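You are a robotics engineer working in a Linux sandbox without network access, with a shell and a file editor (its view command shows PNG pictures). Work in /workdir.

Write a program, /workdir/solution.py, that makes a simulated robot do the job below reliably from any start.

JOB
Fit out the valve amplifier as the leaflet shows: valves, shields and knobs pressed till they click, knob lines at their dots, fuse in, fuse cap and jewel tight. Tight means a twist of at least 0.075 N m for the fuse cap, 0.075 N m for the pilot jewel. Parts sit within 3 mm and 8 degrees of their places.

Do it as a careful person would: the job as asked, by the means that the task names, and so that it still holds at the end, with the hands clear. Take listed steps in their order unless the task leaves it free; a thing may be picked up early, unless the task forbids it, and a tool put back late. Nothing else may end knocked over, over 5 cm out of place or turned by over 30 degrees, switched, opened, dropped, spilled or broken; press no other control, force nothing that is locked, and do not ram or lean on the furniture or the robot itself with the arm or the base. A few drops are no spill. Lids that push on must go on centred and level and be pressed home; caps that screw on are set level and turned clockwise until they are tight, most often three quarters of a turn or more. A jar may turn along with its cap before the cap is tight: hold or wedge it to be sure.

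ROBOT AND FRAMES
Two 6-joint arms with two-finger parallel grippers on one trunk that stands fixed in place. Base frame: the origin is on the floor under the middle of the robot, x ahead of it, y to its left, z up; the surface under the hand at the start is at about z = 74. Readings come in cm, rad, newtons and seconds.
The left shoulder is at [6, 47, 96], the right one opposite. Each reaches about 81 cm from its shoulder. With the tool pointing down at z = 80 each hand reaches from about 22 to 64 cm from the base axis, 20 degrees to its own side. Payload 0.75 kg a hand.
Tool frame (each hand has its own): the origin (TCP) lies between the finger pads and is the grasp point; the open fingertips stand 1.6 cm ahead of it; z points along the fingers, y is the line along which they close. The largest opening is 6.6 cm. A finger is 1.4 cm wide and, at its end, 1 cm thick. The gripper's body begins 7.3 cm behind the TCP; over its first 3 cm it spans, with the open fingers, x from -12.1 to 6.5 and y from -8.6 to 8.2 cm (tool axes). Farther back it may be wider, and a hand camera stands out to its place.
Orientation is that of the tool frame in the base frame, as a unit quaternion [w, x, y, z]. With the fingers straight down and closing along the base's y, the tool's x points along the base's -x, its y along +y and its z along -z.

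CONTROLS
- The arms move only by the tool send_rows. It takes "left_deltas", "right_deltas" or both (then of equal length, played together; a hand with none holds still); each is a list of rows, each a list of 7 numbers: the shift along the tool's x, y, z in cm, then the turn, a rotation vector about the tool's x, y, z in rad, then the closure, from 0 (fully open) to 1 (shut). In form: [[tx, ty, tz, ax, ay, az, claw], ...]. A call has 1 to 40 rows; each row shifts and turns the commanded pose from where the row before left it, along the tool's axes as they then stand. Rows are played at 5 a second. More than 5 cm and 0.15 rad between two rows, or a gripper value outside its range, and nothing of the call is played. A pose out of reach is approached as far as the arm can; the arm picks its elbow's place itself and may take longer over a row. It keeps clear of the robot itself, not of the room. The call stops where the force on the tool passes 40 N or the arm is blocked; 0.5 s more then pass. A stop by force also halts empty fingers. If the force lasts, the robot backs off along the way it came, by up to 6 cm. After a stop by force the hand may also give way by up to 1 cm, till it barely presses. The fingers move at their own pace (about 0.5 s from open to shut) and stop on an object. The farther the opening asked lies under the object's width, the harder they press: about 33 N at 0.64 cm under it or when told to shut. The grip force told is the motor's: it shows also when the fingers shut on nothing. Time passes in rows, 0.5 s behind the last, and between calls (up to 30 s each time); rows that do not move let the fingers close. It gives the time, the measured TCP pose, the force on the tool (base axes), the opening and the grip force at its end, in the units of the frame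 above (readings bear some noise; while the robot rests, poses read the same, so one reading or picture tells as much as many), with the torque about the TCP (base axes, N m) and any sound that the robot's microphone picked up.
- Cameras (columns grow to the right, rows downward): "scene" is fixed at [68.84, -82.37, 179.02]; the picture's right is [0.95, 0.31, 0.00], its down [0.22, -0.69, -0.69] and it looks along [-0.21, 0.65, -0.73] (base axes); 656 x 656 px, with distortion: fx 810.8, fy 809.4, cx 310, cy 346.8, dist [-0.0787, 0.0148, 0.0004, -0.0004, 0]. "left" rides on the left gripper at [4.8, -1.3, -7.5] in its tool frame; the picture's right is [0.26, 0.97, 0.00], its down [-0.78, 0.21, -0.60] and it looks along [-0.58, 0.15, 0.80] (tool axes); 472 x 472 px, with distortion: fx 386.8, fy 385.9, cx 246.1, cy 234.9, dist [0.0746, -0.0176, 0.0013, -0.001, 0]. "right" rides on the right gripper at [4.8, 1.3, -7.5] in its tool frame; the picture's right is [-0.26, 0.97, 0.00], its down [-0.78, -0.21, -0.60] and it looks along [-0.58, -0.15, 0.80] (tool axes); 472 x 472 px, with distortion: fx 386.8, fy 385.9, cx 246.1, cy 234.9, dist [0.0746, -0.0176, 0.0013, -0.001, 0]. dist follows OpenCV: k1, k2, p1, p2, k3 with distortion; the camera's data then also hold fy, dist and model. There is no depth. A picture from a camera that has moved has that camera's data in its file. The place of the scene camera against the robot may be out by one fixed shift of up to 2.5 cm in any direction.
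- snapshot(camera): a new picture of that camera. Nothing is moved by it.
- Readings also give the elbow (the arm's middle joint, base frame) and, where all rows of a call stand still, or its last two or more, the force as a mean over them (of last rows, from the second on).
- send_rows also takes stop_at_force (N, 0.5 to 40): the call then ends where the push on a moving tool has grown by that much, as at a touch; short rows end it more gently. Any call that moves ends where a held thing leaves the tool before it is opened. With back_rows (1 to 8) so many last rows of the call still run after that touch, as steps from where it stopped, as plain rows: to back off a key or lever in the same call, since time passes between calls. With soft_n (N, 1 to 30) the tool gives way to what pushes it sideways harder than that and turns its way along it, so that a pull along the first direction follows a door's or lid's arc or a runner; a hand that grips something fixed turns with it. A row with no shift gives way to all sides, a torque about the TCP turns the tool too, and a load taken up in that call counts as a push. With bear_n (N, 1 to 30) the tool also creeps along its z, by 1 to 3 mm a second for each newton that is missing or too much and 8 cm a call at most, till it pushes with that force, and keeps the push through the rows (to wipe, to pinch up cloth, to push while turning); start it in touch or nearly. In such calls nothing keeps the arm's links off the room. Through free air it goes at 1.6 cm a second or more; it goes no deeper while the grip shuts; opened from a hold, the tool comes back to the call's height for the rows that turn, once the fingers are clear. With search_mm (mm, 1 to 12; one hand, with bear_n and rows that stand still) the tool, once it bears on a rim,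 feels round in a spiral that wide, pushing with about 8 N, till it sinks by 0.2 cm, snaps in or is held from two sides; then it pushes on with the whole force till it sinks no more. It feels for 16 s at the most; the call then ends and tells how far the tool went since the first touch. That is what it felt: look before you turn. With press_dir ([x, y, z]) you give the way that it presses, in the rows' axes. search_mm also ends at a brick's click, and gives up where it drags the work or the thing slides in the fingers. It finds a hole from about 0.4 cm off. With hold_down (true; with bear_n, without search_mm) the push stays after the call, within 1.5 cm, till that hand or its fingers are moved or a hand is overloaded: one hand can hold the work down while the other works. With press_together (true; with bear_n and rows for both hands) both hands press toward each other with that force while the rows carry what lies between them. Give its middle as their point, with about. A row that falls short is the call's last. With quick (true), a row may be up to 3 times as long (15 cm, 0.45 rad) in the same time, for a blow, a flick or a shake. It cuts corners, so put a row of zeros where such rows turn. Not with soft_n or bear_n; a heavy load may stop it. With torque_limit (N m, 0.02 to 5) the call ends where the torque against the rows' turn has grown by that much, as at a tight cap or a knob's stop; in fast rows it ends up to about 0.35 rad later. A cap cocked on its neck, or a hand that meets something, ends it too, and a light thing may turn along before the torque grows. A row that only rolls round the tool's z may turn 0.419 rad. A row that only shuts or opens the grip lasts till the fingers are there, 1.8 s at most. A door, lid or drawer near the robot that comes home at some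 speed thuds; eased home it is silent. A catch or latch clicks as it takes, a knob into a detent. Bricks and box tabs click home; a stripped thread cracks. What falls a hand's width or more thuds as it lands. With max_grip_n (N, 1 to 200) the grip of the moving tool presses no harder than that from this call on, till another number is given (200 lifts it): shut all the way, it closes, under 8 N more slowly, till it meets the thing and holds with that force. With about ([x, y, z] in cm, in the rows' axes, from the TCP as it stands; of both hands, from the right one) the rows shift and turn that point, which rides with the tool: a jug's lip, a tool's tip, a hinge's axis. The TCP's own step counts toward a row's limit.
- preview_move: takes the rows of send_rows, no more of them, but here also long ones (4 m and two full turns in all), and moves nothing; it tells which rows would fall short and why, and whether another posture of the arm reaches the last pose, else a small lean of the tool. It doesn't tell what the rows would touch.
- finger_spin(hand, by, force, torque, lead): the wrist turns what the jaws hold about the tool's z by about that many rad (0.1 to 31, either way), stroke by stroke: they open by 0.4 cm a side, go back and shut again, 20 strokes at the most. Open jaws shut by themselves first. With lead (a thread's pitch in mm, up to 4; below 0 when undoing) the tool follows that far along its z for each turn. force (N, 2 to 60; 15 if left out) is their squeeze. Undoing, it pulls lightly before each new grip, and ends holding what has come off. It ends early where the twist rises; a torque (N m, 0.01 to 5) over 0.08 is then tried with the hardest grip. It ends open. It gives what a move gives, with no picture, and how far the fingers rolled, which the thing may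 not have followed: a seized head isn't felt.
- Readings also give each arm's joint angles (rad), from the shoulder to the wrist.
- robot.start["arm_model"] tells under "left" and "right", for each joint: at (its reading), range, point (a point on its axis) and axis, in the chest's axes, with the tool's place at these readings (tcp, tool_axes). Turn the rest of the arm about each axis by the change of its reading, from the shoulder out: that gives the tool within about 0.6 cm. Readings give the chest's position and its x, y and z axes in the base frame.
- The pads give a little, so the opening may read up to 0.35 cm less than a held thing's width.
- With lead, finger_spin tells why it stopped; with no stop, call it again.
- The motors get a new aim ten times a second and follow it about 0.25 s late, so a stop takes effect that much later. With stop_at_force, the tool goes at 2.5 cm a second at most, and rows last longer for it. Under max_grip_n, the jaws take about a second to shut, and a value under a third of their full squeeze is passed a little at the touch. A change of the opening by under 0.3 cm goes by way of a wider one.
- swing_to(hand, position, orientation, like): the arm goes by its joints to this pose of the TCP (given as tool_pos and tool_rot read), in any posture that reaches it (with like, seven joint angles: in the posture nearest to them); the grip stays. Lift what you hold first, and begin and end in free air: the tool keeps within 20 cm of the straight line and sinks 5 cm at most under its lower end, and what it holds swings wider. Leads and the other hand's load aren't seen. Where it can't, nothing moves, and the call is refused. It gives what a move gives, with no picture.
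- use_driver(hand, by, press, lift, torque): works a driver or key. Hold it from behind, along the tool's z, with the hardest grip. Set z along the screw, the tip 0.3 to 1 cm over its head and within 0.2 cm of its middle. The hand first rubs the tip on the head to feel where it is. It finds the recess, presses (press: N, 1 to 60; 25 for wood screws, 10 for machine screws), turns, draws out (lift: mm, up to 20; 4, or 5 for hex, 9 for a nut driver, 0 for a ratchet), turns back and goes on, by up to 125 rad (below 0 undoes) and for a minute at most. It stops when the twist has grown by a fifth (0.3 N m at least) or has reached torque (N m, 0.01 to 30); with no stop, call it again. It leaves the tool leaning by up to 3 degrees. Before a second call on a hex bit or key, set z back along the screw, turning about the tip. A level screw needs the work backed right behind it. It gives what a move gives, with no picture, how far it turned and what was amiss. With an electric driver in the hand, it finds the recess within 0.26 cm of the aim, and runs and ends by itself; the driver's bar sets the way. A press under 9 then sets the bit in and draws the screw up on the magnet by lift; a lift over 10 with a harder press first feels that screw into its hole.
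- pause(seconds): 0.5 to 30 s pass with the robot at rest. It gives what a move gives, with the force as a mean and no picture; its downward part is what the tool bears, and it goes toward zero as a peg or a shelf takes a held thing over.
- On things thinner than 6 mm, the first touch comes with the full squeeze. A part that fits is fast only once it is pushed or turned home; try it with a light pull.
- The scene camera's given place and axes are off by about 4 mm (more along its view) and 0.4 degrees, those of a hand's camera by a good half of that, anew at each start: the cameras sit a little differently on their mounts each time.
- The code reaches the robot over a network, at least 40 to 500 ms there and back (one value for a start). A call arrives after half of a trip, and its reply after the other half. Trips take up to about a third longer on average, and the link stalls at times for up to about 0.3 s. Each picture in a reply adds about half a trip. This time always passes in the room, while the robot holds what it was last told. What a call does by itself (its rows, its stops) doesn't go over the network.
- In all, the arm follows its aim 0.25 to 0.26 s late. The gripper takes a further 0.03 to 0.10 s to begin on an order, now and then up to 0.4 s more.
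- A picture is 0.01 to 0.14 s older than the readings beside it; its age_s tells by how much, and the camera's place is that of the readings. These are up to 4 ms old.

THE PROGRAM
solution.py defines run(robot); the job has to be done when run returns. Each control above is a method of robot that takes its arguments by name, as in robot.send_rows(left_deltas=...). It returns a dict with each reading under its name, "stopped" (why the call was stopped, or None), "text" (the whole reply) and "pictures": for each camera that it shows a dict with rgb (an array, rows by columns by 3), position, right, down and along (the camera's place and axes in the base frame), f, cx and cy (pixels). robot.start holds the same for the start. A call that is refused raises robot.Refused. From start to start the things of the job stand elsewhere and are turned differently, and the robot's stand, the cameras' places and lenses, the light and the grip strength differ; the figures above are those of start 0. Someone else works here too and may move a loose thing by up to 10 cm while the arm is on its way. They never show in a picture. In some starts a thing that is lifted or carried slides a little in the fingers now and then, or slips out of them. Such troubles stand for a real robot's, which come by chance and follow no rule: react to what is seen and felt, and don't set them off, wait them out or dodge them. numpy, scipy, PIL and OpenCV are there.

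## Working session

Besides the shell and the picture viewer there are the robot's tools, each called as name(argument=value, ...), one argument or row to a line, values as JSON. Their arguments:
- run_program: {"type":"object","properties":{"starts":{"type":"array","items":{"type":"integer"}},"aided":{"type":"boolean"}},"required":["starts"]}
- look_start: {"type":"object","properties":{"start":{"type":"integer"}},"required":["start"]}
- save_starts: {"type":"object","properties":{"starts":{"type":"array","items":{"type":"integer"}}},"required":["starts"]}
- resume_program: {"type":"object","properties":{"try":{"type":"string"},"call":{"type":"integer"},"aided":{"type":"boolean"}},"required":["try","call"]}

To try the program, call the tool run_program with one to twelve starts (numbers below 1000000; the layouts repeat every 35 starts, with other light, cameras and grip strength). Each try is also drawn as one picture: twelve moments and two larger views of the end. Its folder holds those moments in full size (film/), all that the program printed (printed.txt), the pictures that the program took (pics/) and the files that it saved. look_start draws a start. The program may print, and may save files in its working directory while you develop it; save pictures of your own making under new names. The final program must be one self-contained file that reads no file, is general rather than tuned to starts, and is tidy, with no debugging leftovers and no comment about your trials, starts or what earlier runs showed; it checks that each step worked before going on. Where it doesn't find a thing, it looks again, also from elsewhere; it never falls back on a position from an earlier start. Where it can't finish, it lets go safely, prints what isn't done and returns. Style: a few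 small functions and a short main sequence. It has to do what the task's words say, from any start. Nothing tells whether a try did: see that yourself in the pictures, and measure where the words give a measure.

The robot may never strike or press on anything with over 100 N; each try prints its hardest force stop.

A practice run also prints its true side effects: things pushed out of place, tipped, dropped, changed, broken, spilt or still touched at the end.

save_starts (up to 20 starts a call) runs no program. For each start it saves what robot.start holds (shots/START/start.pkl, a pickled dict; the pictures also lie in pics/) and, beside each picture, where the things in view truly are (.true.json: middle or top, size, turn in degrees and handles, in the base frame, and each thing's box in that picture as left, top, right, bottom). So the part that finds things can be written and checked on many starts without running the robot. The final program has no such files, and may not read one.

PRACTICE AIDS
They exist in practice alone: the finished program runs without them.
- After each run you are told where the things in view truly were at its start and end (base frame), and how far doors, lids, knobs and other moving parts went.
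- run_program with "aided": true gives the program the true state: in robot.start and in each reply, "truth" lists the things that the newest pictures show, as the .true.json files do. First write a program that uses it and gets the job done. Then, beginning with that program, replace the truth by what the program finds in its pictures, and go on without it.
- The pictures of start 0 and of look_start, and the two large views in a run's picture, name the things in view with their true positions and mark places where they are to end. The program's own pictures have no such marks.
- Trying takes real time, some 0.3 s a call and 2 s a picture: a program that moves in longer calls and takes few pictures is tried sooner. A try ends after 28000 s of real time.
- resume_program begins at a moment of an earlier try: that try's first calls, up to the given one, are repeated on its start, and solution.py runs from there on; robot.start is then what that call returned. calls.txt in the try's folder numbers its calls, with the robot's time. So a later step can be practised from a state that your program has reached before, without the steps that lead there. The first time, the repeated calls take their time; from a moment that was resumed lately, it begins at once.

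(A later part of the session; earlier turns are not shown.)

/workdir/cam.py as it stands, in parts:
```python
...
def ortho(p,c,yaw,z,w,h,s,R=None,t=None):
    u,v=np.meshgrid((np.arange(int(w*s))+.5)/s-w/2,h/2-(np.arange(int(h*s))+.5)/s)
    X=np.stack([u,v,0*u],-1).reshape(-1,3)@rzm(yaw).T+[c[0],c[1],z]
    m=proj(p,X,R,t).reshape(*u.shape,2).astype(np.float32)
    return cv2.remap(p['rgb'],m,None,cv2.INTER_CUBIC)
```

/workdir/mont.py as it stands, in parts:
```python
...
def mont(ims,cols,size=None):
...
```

```bash
cd /workdir; cat > kin.py <<'E'
import numpy as np, pickle
from scipy.spatial.transform import Rotation as Rot
SIDE={'left':-1,'right':1}
def rv(w): return Rot.from_rotvec(w).as_matrix()
def vr(R): return Rot.from_matrix(R).as_rotvec()
def Rz(a): c,s=np.cos(a),np.sin(a); return np.array([[c,-s,0],[s,c,0],[0,0,1.]])
def Ry(a): c,s=np.cos(a),np.sin(a); return np.array([[c,0,s],[0,1.,0],[-s,0,c]])
L1,L2,L3,A1=30.587,30.0,19.975,0.196
def sh(h): return np.array([6.,-47*SIDE[h],96.])
def fk(h,q):
    s=SIDE[h];B=Rz(s*q[0]);F=B@Ry(q[1]+q[2])
    R=F@Rz(s*q[3])@Ry(q[4])@Rz(s*q[5])
    return sh(h)+L1*(B@Ry(q[1]+A1))[:,2]+L2*F[:,2]+L3*R[:,2],R
def ik(h,p,R,L=60.5):
    s=SIDE[h];w=p-L3*R[:,2]-sh(h);d=np.linalg.norm(w)
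    if d>L: return None
    az=np.arctan2(w[1],w[0]);e=np.arccos((d*d-L1*L1-L2*L2)/(2*L1*L2))
    a=np.arccos(w[2]/d)-np.arctan2(L2*np.sin(e),L1+L2*np.cos(e))
    M=(Rz(az)@Ry(a+e)).T@R
    return np.array([s*az,a-A1,e+A1,s*np.arctan2(M[1,2],M[0,2]),np.arccos(M[2,2]),s*np.arctan2(M[2,1],-M[2,0])])
def pose(r,h):
    q=r[h+'_tool_rot']; return np.array(r[h+'_tool_pos'],float), Rot.from_quat([q[1],q[2],q[3],q[0]]).as_matrix()
def joints(r,h): return np.array(r[h+'_joint angles'])[[0,1,3,4,5,6]]
def ori(h,p,tilt,roll=0,swing=0):
    d=np.asarray(p)-sh(h)
    return Rz(np.arctan2(d[1],d[0])+np.radians(swing))@Ry(np.pi-np.radians(tilt))@Rz(np.radians(roll))
def rows(p0,R0,p1,R1,claw,step=3,ang=0.13,tail=0):
    w=vr(R0.T@R1)
    n=max(1,int(np.ceil(max(np.linalg.norm(p1-p0)/step,np.linalg.norm(w)/ang))))
    out=[];R=R0
    for i in range(n):
        out.append([*(R.T@(p1-p0)/n),*(w/n),claw]);R=R@rv(w/n)
    return [[float(x) for x in r] for r in out]+[[0,0,0,0,0,0,claw]]*tail
def quat(R): q=Rot.from_matrix(R).as_quat(); return [float(x) for x in (q[3],*q[:3])]
E
cat > e2.py <<'E'
def run(robot):
    r=robot.start
    cmd={h:pose(r,h) for h in ('left','right')}
    log=[]
    def go(h,p,R,claw=0,snap=None,swing=False,tail=0,**k):
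        p=np.array(p,float);qc=ik(h,p,R,60)
        if qc is None: print('unreach',p);return
        if swing: r=robot.swing_to(hand=h,position=list(p),orientation=quat(R),like=[float(x) for x in np.insert(qc,2,0)])
        else: r=robot.send_rows(**{h+'_deltas':rows(*cmd[h],p,R,claw,tail=tail)},**k)
        cmd[h]=(p,R)
        q,Q=pose(r,h)
        print(h[0],p,'e',(q-p).round(2),'dq',((joints(r,h)-qc)*1000).round(0),'F',r[h+'_contact_force'],r['stopped'],r['time'])
        e=dict(h=h,cmd=(p,R),r=r,pics={})
        for c in snap or []: e['pics'].update(robot.snapshot(camera=c)['pictures'])
        log.append(e)
        return r
    H='right'
    def g(p,t,roll=0,swing=0,snap=['right'],**k): return go(H,p,ori(H,p,t,roll,swing),snap=snap,**k)
    g([42,-20,96],0,snap=None)
    g([46,-16,94],0)
    g([48,-10,92],10)
    g([50,-12,90],15)
    for i in range(3):
        r=robot.pause(seconds=1);print((pose(r,H)[0]-cmd[H][0]).round(2))
    p=np.array([50,-12,90.]);R=ori(H,p,15)
    for d in [(0,0,-.3)]*5+[(0,0,.3)]*6+[(.2,.16,0)]*4+[(-.2,-.16,0)]*5+[(-.16,.2,0)]*4+[(.16,-.2,0)]*4:
        p=p+d;go(H,p,R)
    g([53,-18,88],10)
    g([56,-21,88],10)
    g([52,-8,88],20)
    g([47,-7,88],10)
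    g([47,-7,88],10,60)
    g([50,-12,92],15,120)
    g([52,-12,94],25,170)
    g([56,-10,94],35,170)
    g([58,-14,92],35,170)
    g([52,-5,95],40,170)
    g([50,-12,92],15,60)
    g([50,-12,92],15,-40)
    g([52,-16,90],15,-90)
    g([50,-12,92],15,-40,snap=None)
    g([52,-14,88],35,0)
    g([56,-10,88],45,0)
    g([58,-8,88],55,0)
    g([45,-18,92],0,0)
    g([35,-25,92],0,0)
    go('left',[42,12,96],ori('left',[42,12,96],10),snap=['left'])
    go('left',[46,2,92],ori('left',[46,2,92],20),snap=['left'])
    go('left',[48,-2,90],ori('left',[48,-2,90],30),snap=['left'])
    go('left',[40,16,94],ori('left',[40,16,94],0),snap=['left'])
    go('left',[36,14,99],ori('left',[36,14,99],30,0,-30),snap=['left','scene'])
    for roll in (0,-80,80):
        go(H,[38,-14,98],ori(H,[38,-14,98],0,0),snap=None)
        go(H,[38,-14,98],ori(H,[38,-14,98],0,roll),snap=['left','scene'])
    pickle.dump(log,open('log.pkl','wb'))
E
cat kin.py e2.py > solution.py; python3 -c "
from kin import *
for s in (0,5,9):
  d=pickle.load(open(f'shots/{s}/start.pkl','rb'))
  for h in SIDE:
    q=np.array(d['arm_model'][h]['at'])[[0,1,3,4,5,6]];p,R=fk(h,q);P,Q=pose(d,h);print(p-P,vr(R@Q.T),ik(h,P,Q)-q)
"
```

```text
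[-0.00284081 -0.01886447  0.00478832] [-0.0003266   0.00083121 -0.00105747] [ 5.95588343e-05 -6.31968395e-04  9.76771825e-04 -8.32267124e-04
 -6.29881838e-04  1.10194553e-03]
[-0.00454071 -0.01011402  0.00503065] [-0.00110585  0.00104755 -0.00023983] [ 0.00012804 -0.00079326  0.0014283  -0.00019045 -0.00214646 -0.00011466]
[-0.01465618 -0.01172177 -0.00878916] [ 3.48483290e-05  9.65349945e-04 -6.58156975e-05] [-9.78870094e-05 -4.57969610e-04  3.53841312e-04 -7.31948740e-04
 -5.27190835e-04  3.46651819e-06]
[-0.01705845 -0.00460717 -0.00556195] [-0.00080025  0.00171392  0.00072594] [ 7.72254072e-05 -7.50735280e-04  9.56623625e-04 -6.07965906e-04
 -1.99347357e-03  8.80604571e-04]
[-0.02265949  0.01203917 -0.01474388] [-0.00171745  0.00015929 -0.00147359] [ 0.00039724  0.00173752 -0.00267088 -0.00122538  0.0021405   0.00171548]
[-2.76666698e-03 -7.15186187e-05 -4.64863980e-03] [0.00011525 0.00120893 0.00050178] [ 0.00040428 -0.00041592  0.00047097 -0.00102553 -0.00070367  0.00104455]
```

run_program(
  starts=[0],
)

```text
start 0: the program ran to its end; ended at 105 s after 98 calls; force stops 0; side effects: none; picture: runs/005_start0/film.png
truly, at the start (base frame, cm): amplifier chassis middle [56.0, -10.9, 79.7], turned -50.0 degrees; glass fuse middle [39.6, 11.0, 76.0], turned -45.0 degrees; rectifier valve middle [53.7, 17.3, 79.1], turned -45.0 degrees; power valve middle [34.0, 29.3, 77.9], turned 67.0 degrees; power valve middle [57.6, 26.6, 77.9], turned -97.0 degrees; preamp valve middle [39.0, 18.4, 77.6], turned -45.0 degrees; valve shield middle [37.6, 24.6, 77.1], turned -36.0 degrees; preamp valve middle [43.0, 14.4, 77.6], turned -45.0 degrees; valve shield middle [46.4, 17.8, 78.7], turned -45.0 degrees; preamp valve middle [47.0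, 10.5, 77.6], turned -45.0 degrees; valve shield middle [50.3, 13.9, 78.7], turned -45.0 degrees; pointer knob middle [28.8, 8.2, 76.4], turned -45.0 degrees; pointer knob middle [27.8, 1.9, 74.8], turned -121.0 degrees; pointer knob middle [34.6, -4.0, 74.8], turned -149.0 degrees; pointer knob middle [32.2, 11.6, 76.4], turned -45.0 degrees; pointer knob middle [36.2, 7.6, 76.4], turned -45.0 degrees
truly, at the end (base frame, cm): amplifier chassis middle [56.0, -10.9, 79.7], turned -50.0 degrees; glass fuse middle [39.6, 11.0, 76.0], turned -45.0 degrees; rectifier valve middle [53.7, 17.3, 79.1], turned -45.0 degrees; power valve middle [34.0, 29.3, 77.9], turned 67.0 degrees; power valve middle [57.6, 26.6, 77.9], turned -97.0 degrees; preamp valve middle [39.0, 18.4, 77.6], turned -45.0 degrees; valve shield middle [37.6, 24.6, 77.1], turned -36.0 degrees; preamp valve middle [43.0, 14.4, 77.6], turned -45.0 degrees; valve shield middle [46.4, 17.8, 78.7], turned -45.0 degrees; preamp valve middle [47.0, 10.5, 77.6], turned -45.0 degrees; valve shield middle [50.3, 13.9, 78.7], turned -45.0 degrees; pointer knob middle [28.8, 8.2, 76.4], turned -45.0 degrees; pointer knob middle [27.8, 1.9, 74.8], turned -121.0 degrees; pointer knob middle [34.6, -4.0, 74.8], turned -149.0 degrees; pointer knob middle [36.2, 7.6, 76.4], turned -45.0 degrees; fuse cap middle [35.6, 15.0, 76.7], turned -45.0 degrees
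 6. -8.] F [14.8, 12.3, -0.6] None 49.4
r [ 52. -12.  94.] e [-0.2   0.11 -1.56] dq [ 3. 28. -0.  7. -0. -5.] F [9.2, 7.8, -3.1] None 51.9
r [ 56. -10.  94.] e [-0.62 -0.11  0.36] dq [  4. -19.  19.   5.  10.   2.] F [-11.7, -8.9, 0.5] None 53.3
r [ 58. -14.  92.] e [-0.12  0.1   0.83] dq [ -0. -16.   3.   9.  -1.  -5.] F [-2.4, -0.6, 2.8] None 54.9
r [52. -5. 95.] e [-0.36 -0.46 -1.93] dq [-2. 18. 16. -3.  7.  7.] F [0.7, 0.7, -6.6] None 56.7
r [ 50. -12.  92.] e [-0.02  0.05  0.38] dq [-2. -5. -2.  9.  4.  9.] F [-9.1, -8.7, -1.4] None 60.8
r [ 50. -12.  92.] e [0.   0.08 0.35] dq [ 0. -5. -4.  3.  4.  9.] F [0.7, 0.4, 2.4] None 64.7
r [ 52. -16.  90.] e [-0.07  0.18 -0.03] dq [ 2.  4. -8.  5.  6.  2.] F [5.1, 4.0, 2.9] None 67.2
r [ 50. -12.  92.] e [-0.1  -0.29 -0.12] dq [-5. -5. 10.  5.  1. -7.] F [-2.9, -2.0, -1.4] None 69.7
r [ 52. -14.  88.] e [-0.36  0.16 -1.45] dq [  5.  28.  -3.  16.   5. -14.] F [11.8, 7.8, -4.3] None 71.9
r [ 56. -10.  88.] e [-0.07 -0.2   0.33] dq [ -2. -10.   4.  -2.  10.  12.] F [-8.5, -7.9, 2.9] None 73.4
r [58. -8. 88.] e [-0.18 -0.32  0.35] dq [ -2. -15.  11.  -2.  13.  12.] F [-8.6, -8.1, 2.8] None 74.9
r [ 45. -18.  92.] e [-0.29  0.   -1.18] dq [ 3. 19.  8.  3. -5. -0.] F [0.0, 1.2, -6.3] None 77.5
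r [ 35. -25.  92.] e [-0.04 -0.09 -0.57] dq [-3. 12.  5.  2. -6.  3.] F [9.2, 6.1, -0.6] None 79.6
l [42. 12. 96.] e [-0.52  0.    0.25] dq [  7. -10.   7.  -0.  11.   9.] F [-11.2, 9.8, -2.5] None 82.0
l [46.  2. 92.] e [-0.16  0.52  0.12] dq [ -4. -15.  20.   2.   7.  -3.] F [-12.8, 14.7, -1.9] None 83.9
l [48. -2. 90.] e [-0.17  0.37  0.06] dq [-2. -8.  7. -2. 17.  0.] F [-14.1, 16.2, -0.3] None 85.3
l [40. 16. 94.] e [ 0.29 -0.44 -1.13] dq [  3.  37. -21.   3.  -1.  -3.] F [12.0, -11.8, -0.7] None 87.8
l [36. 14. 99.] e [ 0.06 -0.18 -0.84] dq [ 3. 25. -8. -5.  6.  1.] F [10.6, -9.2, 1.8] None 90.2
r [ 38. -14.  98.] e [-0.05 -0.51  0.24] dq [-10. -21.  25.   5. -11.  -0.] F [-8.2, -9.6, -3.7] None 92.6
r [ 38. -14.  98.] e [-0.06 -0.38  0.27] dq [ -7. -17.  20.   5.  -8.  -2.] F [-5.4, -5.3, -0.3] None 93.5
r [ 38. -14.  98.] e [-0.05 -0.36  0.27] dq [ -7. -17.  18.   5. -10.  -2.] F [-4.8, -5.2, -0.1] None 95.1
r [ 38. -14.  98.] e [-0.15 -0.14  0.38] dq [  0. -14.   7.   0.  -1.   8.] F [-8.3, -8.5, -2.8] None 98.0
r [ 38. -14.  98.] e [-0.14 -0.07  0.37] dq [  0. -12.   6.   0.  -1.  -3.] F [-1.8, -3.3, 0.9] None 101.9
r [ 38. -14.  98.] e [-0.1   0.04  0.44] dq [ 0. -9. -1.  3.  1. -7.] F [0.8, 0.3, 2.6] None 104.8
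```

```bash
cd /workdir; cat runs/005_start0/printed.txt
```

```text
r [ 42. -20.  96.] e [-0.01  0.22 -0.89] dq [  2.  30. -16.   5.  15.   2.] F [13.5, 9.9, 1.2] None 1.6
r [ 46. -16.  94.] e [-0.31 -0.33  0.64] dq [ -3. -25.  23.   5.  -2.   2.] F [-11.7, -10.4, -1.8] None 2.8
r [ 48. -10.  92.] e [-0.4  -0.29  0.4 ] dq [  1. -18.  18.   2.   5.   2.] F [-12.4, -11.9, -1.0] None 4.5
r [ 50. -12.  90.] e [-0.33  0.22 -0.68] dq [  5.  17. -11.   3.  15.   2.] F [9.5, 8.5, 0.9] None 5.9
[-0.33  0.19 -0.72]
[-0.33  0.17 -0.72]
[-0.32  0.16 -0.71]
r [ 50.  -12.   89.7] e [-0.2   0.18 -0.38] dq [  3.  13. -11.   3.  15.   2.] F [7.1, 7.3, 0.9] None 12.3
r [ 50.  -12.   89.4] e [-0.1   0.23 -0.07] dq [  3.   9. -16.   3.  14.   2.] F [6.9, 5.7, 1.8] None 13.3
r [ 50.  -12.   89.1] e [-0.21  0.14 -0.15] dq [ 3.  6. -7.  3. 11.  2.] F [7.3, 6.6, 1.8] None 14.2
r [ 50.  -12.   88.8] e [-0.13  0.12  0.07] dq [ 2.  3. -8.  3. 13.  2.] F [5.7, 5.8, 2.3] None 15.1
r [ 50.  -12.   88.5] e [-0.08  0.15  0.28] dq [ 2. -0. -9.  3. 12.  2.] F [4.9, 4.3, 3.5] None 16.1
r [ 50.  -12.   88.8] e [-0.1   0.13 -0.05] dq [ 2.  3. -3.  3.  4.  2.] F [2.0, 2.2, 0.1] None 17.0
r [ 50.  -12.   89.1] e [-0.23  0.02 -0.39] dq [2. 6. 2. 3. 5. 2.] F [-2.6, -1.1, -2.8] None 17.9
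r [ 50.  -12.   89.4] e [-0.31 -0.06 -0.72] dq [2. 9. 5. 3. 3. 2.] F [-4.6, -2.4, -3.7] None 18.8
r [ 50.  -12.   89.7] e [-0.38 -0.15 -1.  ] dq [ 2. 13. 10.  3.  2.  2.] F [-4.2, -3.9, -3.7] None 19.8
r [ 50. -12.  90.] e [-0.29 -0.06 -0.96] dq [ 2. 16.  3.  3.  5.  2.] F [-5.2, -4.2, -4.5] None 20.7
r [ 50.  -12.   90.3] e [-0.25 -0.02 -1.01] dq [ 2. 19. -1.  3.  7.  2.] F [-1.6, -1.1, -3.0] None 21.6
r [ 50.2  -11.84  90.3 ] e [-0.28 -0.06 -0.68] dq [2. 9. 8. 3. 1. 2.] F [-6.3, -5.8, -4.4] None 22.5
r [ 50.4  -11.68  90.3 ] e [-0.25 -0.01 -0.23] dq [ 2. -1.  9.  3. -1.  2.] F [-9.1, -8.0, -1.7] None 23.5
r [ 50.6  -11.52  90.3 ] e [-0.26  0.    0.19] dq [  2. -10.  12.   3.  -2.   2.] F [-12.1, -9.8, -1.8] None 24.4
r [ 50.8  -11.36  90.3 ] e [-0.26 -0.01  0.44] dq [  2. -15.  14.   3.  -3.   2.] F [-13.8, -10.3, -1.1] None 25.3
r [ 50.6  -11.52  90.3 ] e [-0.04  0.13  0.44] dq [ 2. -5. -4.  3.  4.  2.] F [3.0, 3.3, 3.5] None 26.2
r [ 50.4  -11.68  90.3 ] e [-0.05  0.1   0.  ] dq [ 2.  4. -7.  3.  6.  2.] F [6.2, 6.0, 2.6] None 27.1
r [ 50.2  -11.84  90.3 ] e [-0.12  0.03 -0.6 ] dq [ 0. 12. -5.  3.  6. -0.] F [10.6, 8.5, 2.1] None 28.0
r [ 50.  -12.   90.3] e [-0.15  0.01 -0.99] dq [ 0. 22. -8.  3. 11.  0.] F [12.7, 10.4, -0.4] None 29.0
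r [ 49.8  -12.16  90.3 ] e [-0.19 -0.05 -1.42] dq [ 0. 28. -6.  3.  7.  0.] F [14.6, 11.6, -1.9] None 29.9
r [ 49.64 -11.96  90.3 ] e [-0.05 -0.27 -1.44] dq [-5. 26. -2.  5.  6. -4.] F [11.9, 8.0, -1.1] None 30.8
r [ 49.48 -11.76  90.3 ] e [-0.05 -0.27 -1.41] dq [-5. 26. -2.  6.  4. -6.] F [13.4, 10.4, -1.3] None 31.8
r [ 49.32 -11.56  90.3 ] e [-0.06 -0.28 -1.38] dq [-6. 26. -1.  8.  4. -7.] F [5.3, 3.6, -4.2] None 32.8
r [ 49.16 -11.36  90.3 ] e [-0.08 -0.26 -1.36] dq [-4. 24.  1.  8.  4. -5.] F [10.4, 7.9, -2.2] None 33.7
r [ 49.32 -11.56  90.3 ] e [-0.24 -0.05 -1.34] dq [ 1. 24.  1.  5.  4.  0.] F [9.0, 7.5, -2.6] None 34.6
r [ 49.48 -11.76  90.3 ] e [-0.34  0.07 -1.31] dq [ 4. 24.  0.  3.  4.  3.] F [13.1, 11.4, -1.0] None 35.5
r [ 49.64 -11.96  90.3 ] e [-0.29  0.03 -1.29] dq [ 4. 24.  0.  4.  4.  3.] F [8.0, 7.7, -0.9] None 36.4
r [ 49.8  -12.16  90.3 ] e [-0.34  0.1  -1.28] dq [ 5. 22.  0.  2.  2.  3.] F [10.9, 10.4, -1.3] None 37.4
r [ 53. -18.  88.] e [-0.02  0.08  0.43] dq [ -1. -10.   4.  10.  -2.  -9.] F [-14.7, -8.9, -1.0] None 38.6
r [ 56. -21.  88.] e [-0.19  0.15  0.35] dq [  0. -10.   7.  10.  -1.  -5.] F [-15.1, -7.8, -1.4] None 40.1
r [52. -8. 88.] e [-0.27 -0.07  0.32] dq [ -0. -11.   9.   3.   4.   3.] F [-12.2, -10.2, 1.5] None 42.2
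r [47. -7. 88.] e [-0.06  0.09  0.55] dq [  2. -11.   2.  -0.   1.   5.] F [-11.8, -12.7, -1.3] None 43.7
r [47. -7. 88.] e [-0.05  0.21  0.51] dq [ 2. -5. -6.  3.  5. -9.] F [-10.8, -10.2, -0.2] None 46.6
r [ 50. -12.  92.] e [-0.23  0.18 -1.55] dq [ 2. 32. -5.  9.  6. -8.] F [14.8, 12.3, -0.6] None 49.4
r [ 52. -12.  94.] e [-0.2   0.11 -1.56] dq [ 3. 28. -0.  7. -0. -5.] F [9.2, 7.8, -3.1] None 51.9
r [ 56. -10.  94.] e [-0.62 -0.11  0.36] dq [  4. -19.  19.   5.  10.   2.] F [-11.7, -8.9, 0.5] None 53.3
r [ 58. -14.  92.] e [-0.12  0.1   0.83] dq [ -0. -16.   3.   9.  -1.  -5.] F [-2.4, -0.6, 2.8] None 54.9
r [52. -5. 95.] e [-0.36 -0.46 -1.93] dq [-2. 18. 16. -3.  7.  7.] F [0.7, 0.7, -6.6] None 56.7
r [ 50. -12.  92.] e [-0.02  0.05  0.38] dq [-2. -5. -2.  9.  4.  9.] F [-9.1, -8.7, -1.4] None 60.8
r [ 50. -12.  92.] e [0.   0.08 0.35] dq [ 0. -5. -4.  3.  4.  9.] F [0.7, 0.4, 2.4] None 64.7
r [ 52. -16.  90.] e [-0.07  0.18 -0.03] dq [ 2.  4. -8.  5.  6.  2.] F [5.1, 4.0, 2.9] None 67.2
r [ 50. -12.  92.] e [-0.1  -0.29 -0.12] dq [-5. -5. 10.  5.  1. -7.] F [-2.9, -2.0, -1.4] None 69.7
r [ 52. -14.  88.] e [-0.36  0.16 -1.45] dq [  5.  28.  -3.  16.   5. -14.] F [11.8, 7.8, -4.3] None 71.9
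r [ 56. -10.  88.] e [-0.07 -0.2   0.33] dq [ -2. -10.   4.  -2.  10.  12.] F [-8.5, -7.9, 2.9] None 73.4
r [58. -8. 88.] e [-0.18 -0.32  0.35] dq [ -2. -15.  11.  -2.  13.  12.] F [-8.6, -8.1, 2.8] None 74.9
r [ 45. -18.  92.] e [-0.29  0.   -1.18] dq [ 3. 19.  8.  3. -5. -0.] F [0.0, 1.2, -6.3] None 77.5
r [ 35. -25.  92.] e [-0.04 -0.09 -0.57] dq [-3. 12.  5.  2. -6.  3.] F [9.2, 6.1, -0.6] None 79.6
l [42. 12. 96.] e [-0.52  0.    0.25] dq [  7. -10.   7.  -0.  11.   9.] F [-11.2, 9.8, -2.5] None 82.0
l [46.  2. 92.] e [-0.16  0.52  0.12] dq [ -4. -15.  20.   2.   7.  -3.] F [-12.8, 14.7, -1.9] None 83.9
l [48. -2. 90.] e [-0.17  0.37  0.06] dq [-2. -8.  7. -2. 17.  0.] F [-14.1, 16.2, -0.3] None 85.3
l [40. 16. 94.] e [ 0.29 -0.44 -1.13] dq [  3.  37. -21.   3.  -1.  -3.] F [12.0, -11.8, -0.7] None 87.8
l [36. 14. 99.] e [ 0.06 -0.18 -0.84] dq [ 3. 25. -8. -5.  6.  1.] F [10.6, -9.2, 1.8] None 90.2
r [ 38. -14.  98.] e [-0.05 -0.51  0.24] dq [-10. -21.  25.   5. -11.  -0.] F [-8.2, -9.6, -3.7] None 92.6
r [ 38. -14.  98.] e [-0.06 -0.38  0.27] dq [ -7. -17.  20.   5.  -8.  -2.] F [-5.4, -5.3, -0.3] None 93.5
r [ 38. -14.  98.] e [-0.05 -0.36  0.27] dq [ -7. -17.  18.   5. -10.  -2.] F [-4.8, -5.2, -0.1] None 95.1
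r [ 38. -14.  98.] e [-0.15 -0.14  0.38] dq [  0. -14.   7.   0.  -1.   8.] F [-8.3, -8.5, -2.8] None 98.0
r [ 38. -14.  98.] e [-0.14 -0.07  0.37] dq [  0. -12.   6.   0.  -1.  -3.] F [-1.8, -3.3, 0.9] None 101.9
r [ 38. -14.  98.] e [-0.1   0.04  0.44] dq [ 0. -9. -1.  3.  1. -7.] F [0.8, 0.3, 2.6] None 104.8
```

```bash
cd /workdir; python3 -c "
from kin import *;from mont import *
log=pickle.load(open('runs/005_start0/log.pkl','rb'))
ims=[]
for i,e in enumerate(log):
    for c,p in e['pics'].items():
        im=p['rgb'][...,::-1].copy();cv2.putText(im,f'{i}{c[0]}',(5,25),0,.8,(0,255,0),2);ims.append(im)
print(len(ims))
cv2.imwrite('v/z.png',mont(ims[:20],5,(380,380)));cv2.imwrite('v/z2.png',mont(ims[20:],4,(472,472)))
"
```

```text
33
```

View /workdir/v/z.png

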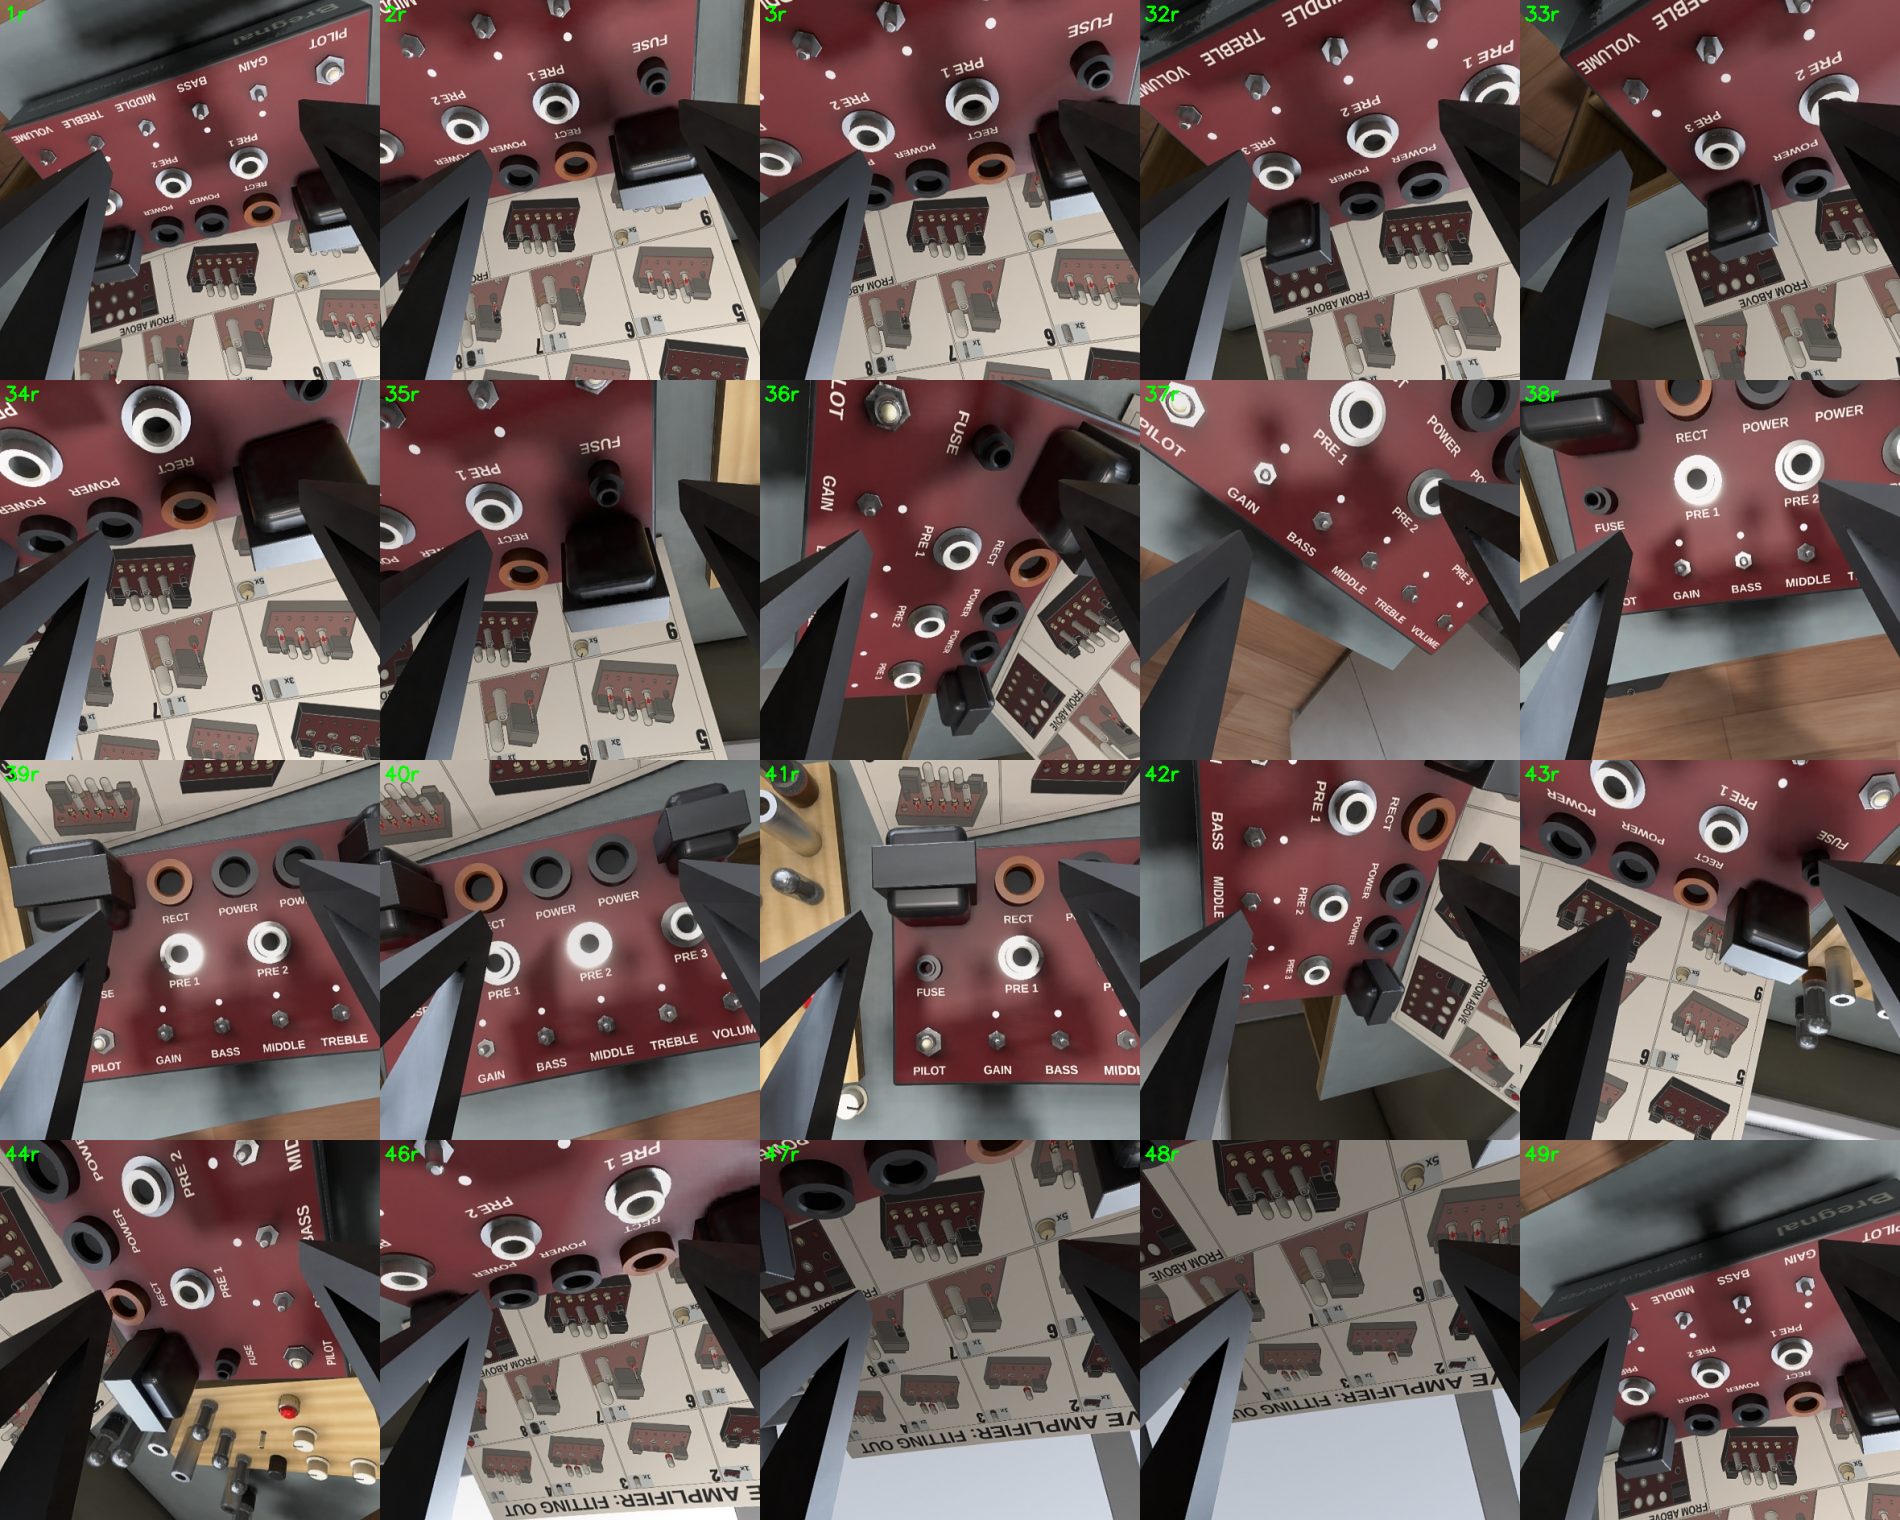

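View /workdir/v/z2.png

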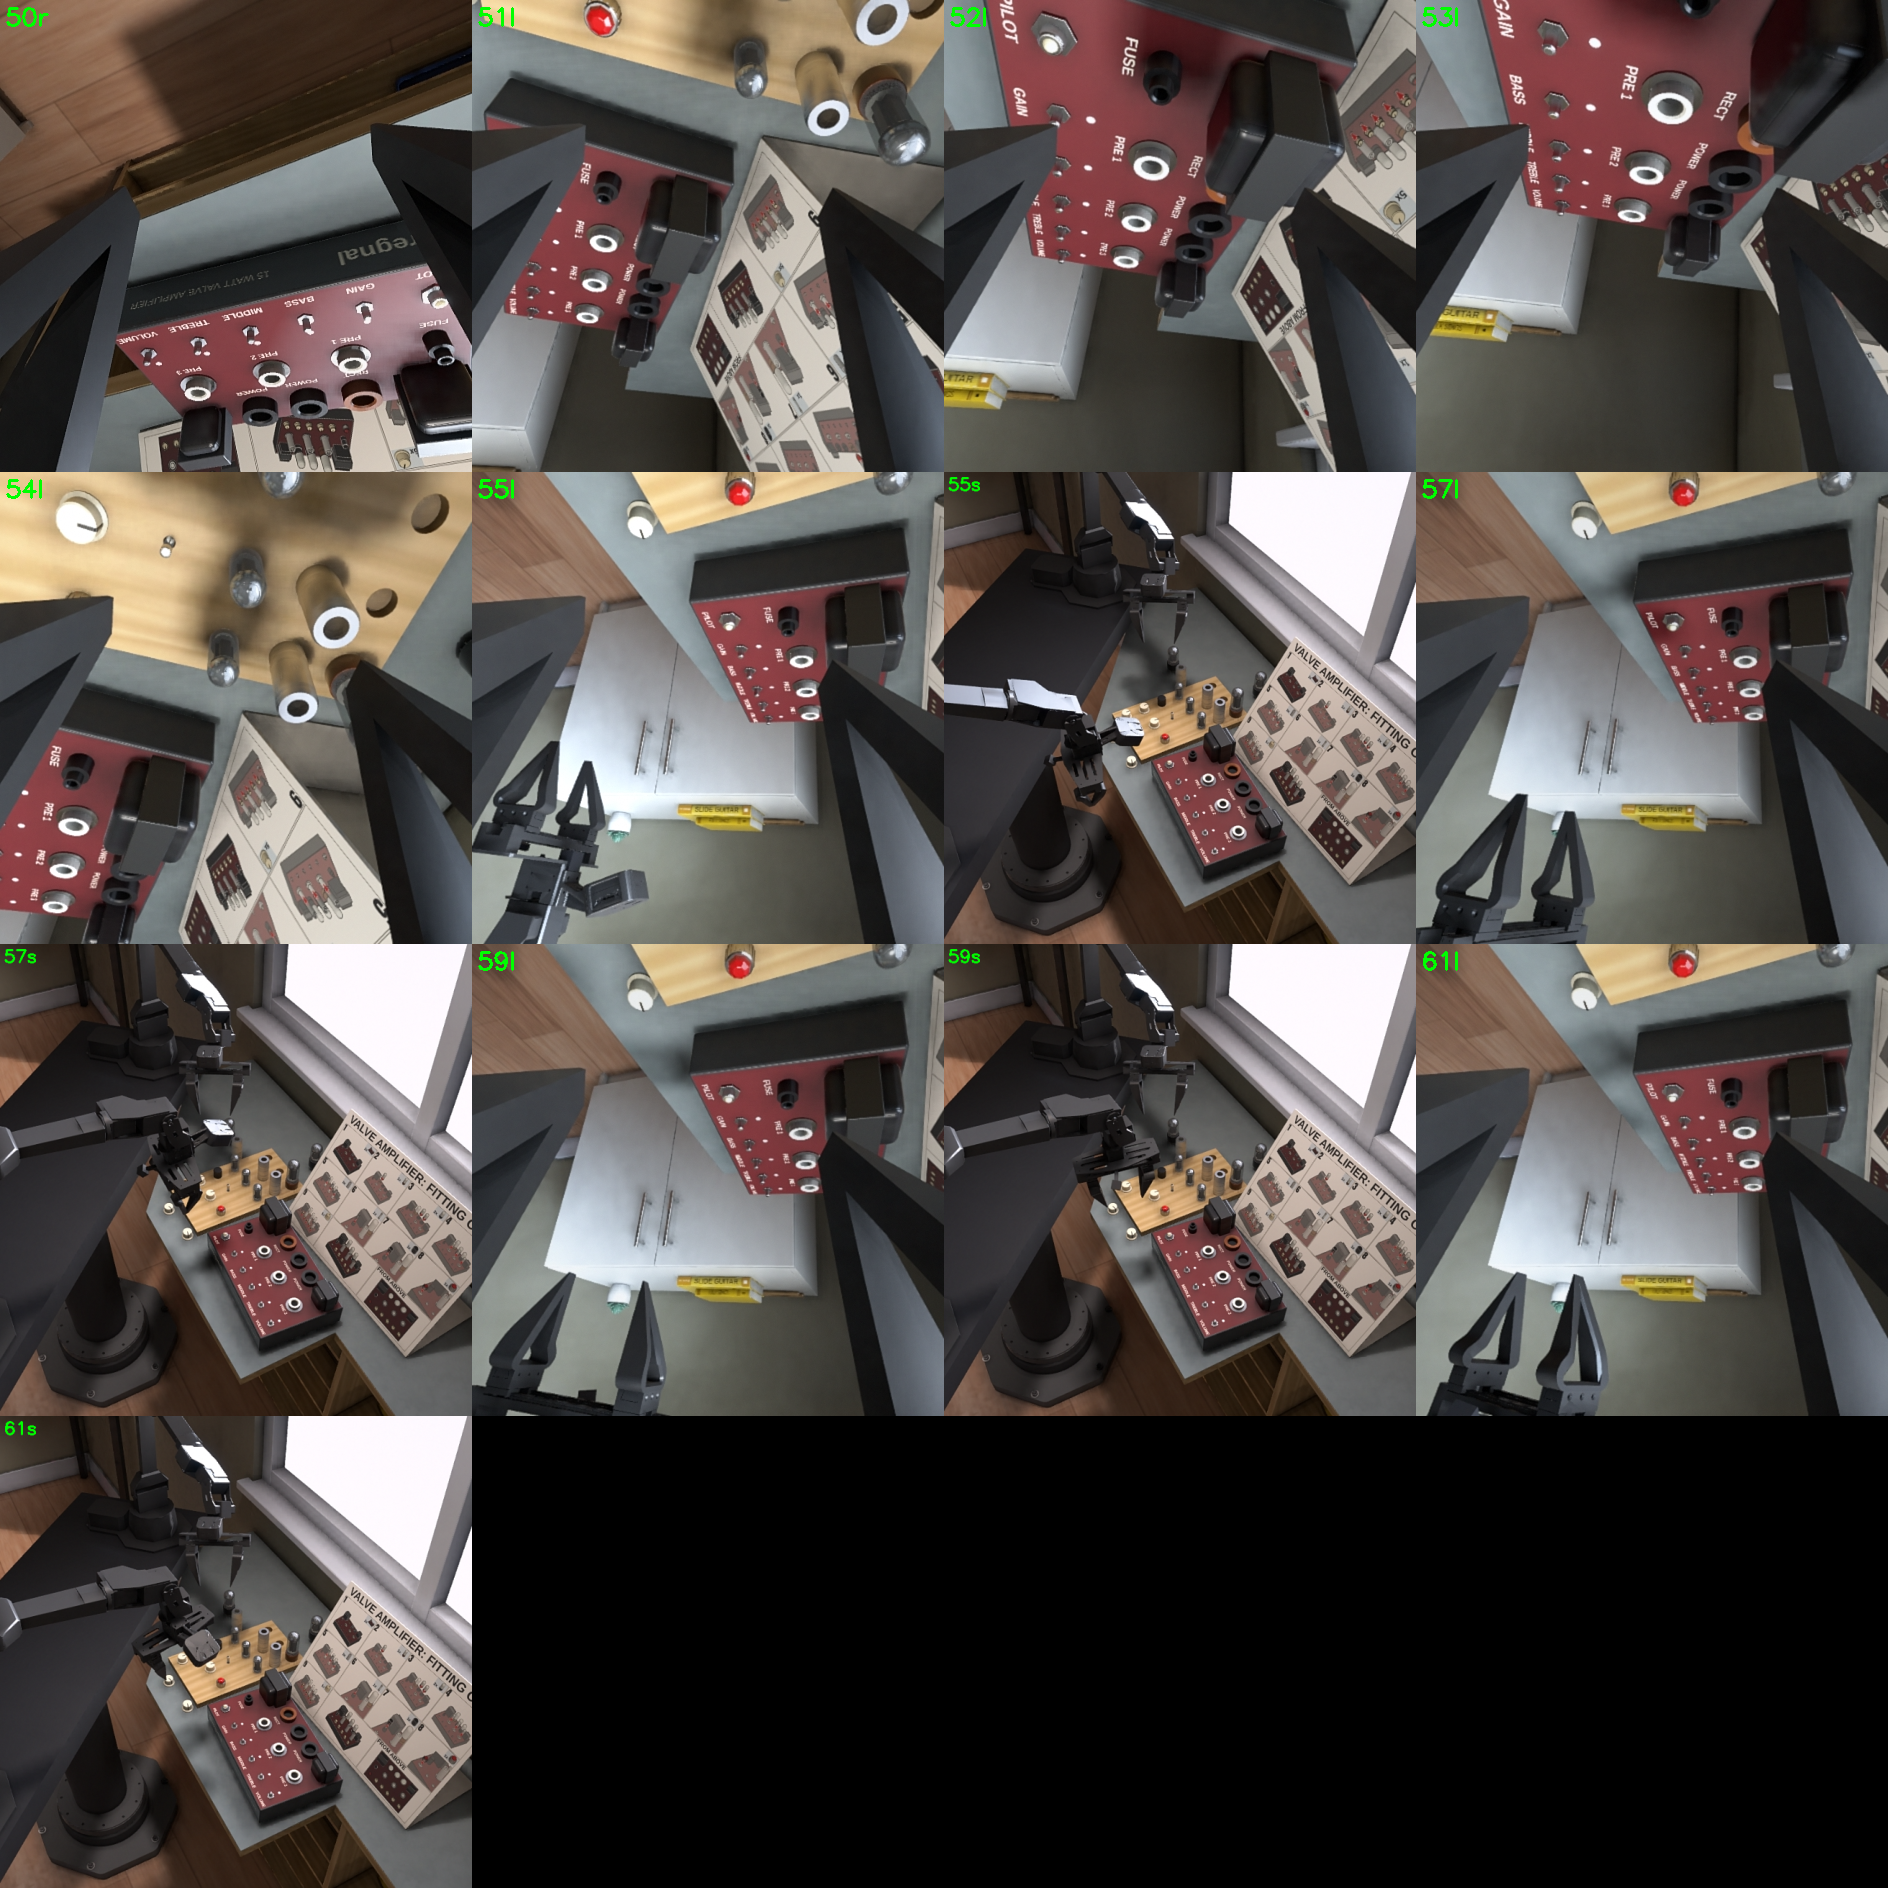

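```bash
cd /workdir; cat > mk1.py <<'E'
from kin import *;from cam import *;from mont import *
from scipy.optimize import least_squares
log=pickle.load(open('runs/005_start0/log.pkl','rb'))
d0=pickle.load(open('shots/0/start.pkl','rb'))
def feat(im):
    im=im.astype(np.float32);return (im[...,1]+6)/(im[...,0]+12)
S=20
def rect(p,R,t,s=S,w=32,h=22,z=0): return ortho(p,(0,0),0,z,w,h,s,R,t)
C=rzm(-50);c=np.array([56,-10.9,79.])
def init(p): return C.T@Rof(p),C.T@(p['position']-c)
if __name__=='__main__':
    p=d0['pictures']['scene'];R,t=init(p)
    T=rect(p,R,t+[0.3,0.8,0]*np.array([1,-1,0])*np.array([1,-1,0]))
    ims=[T]
    for i in (41,40,38):
        p=log[i]['pics']['right'];R,t=init(p);ims.append(rect(p,R,t))
    cv2.imwrite('v/z.png',mont([i[...,::-1] for i in ims],2))
E
python3 mk1.py
```

```text
(no output)
```

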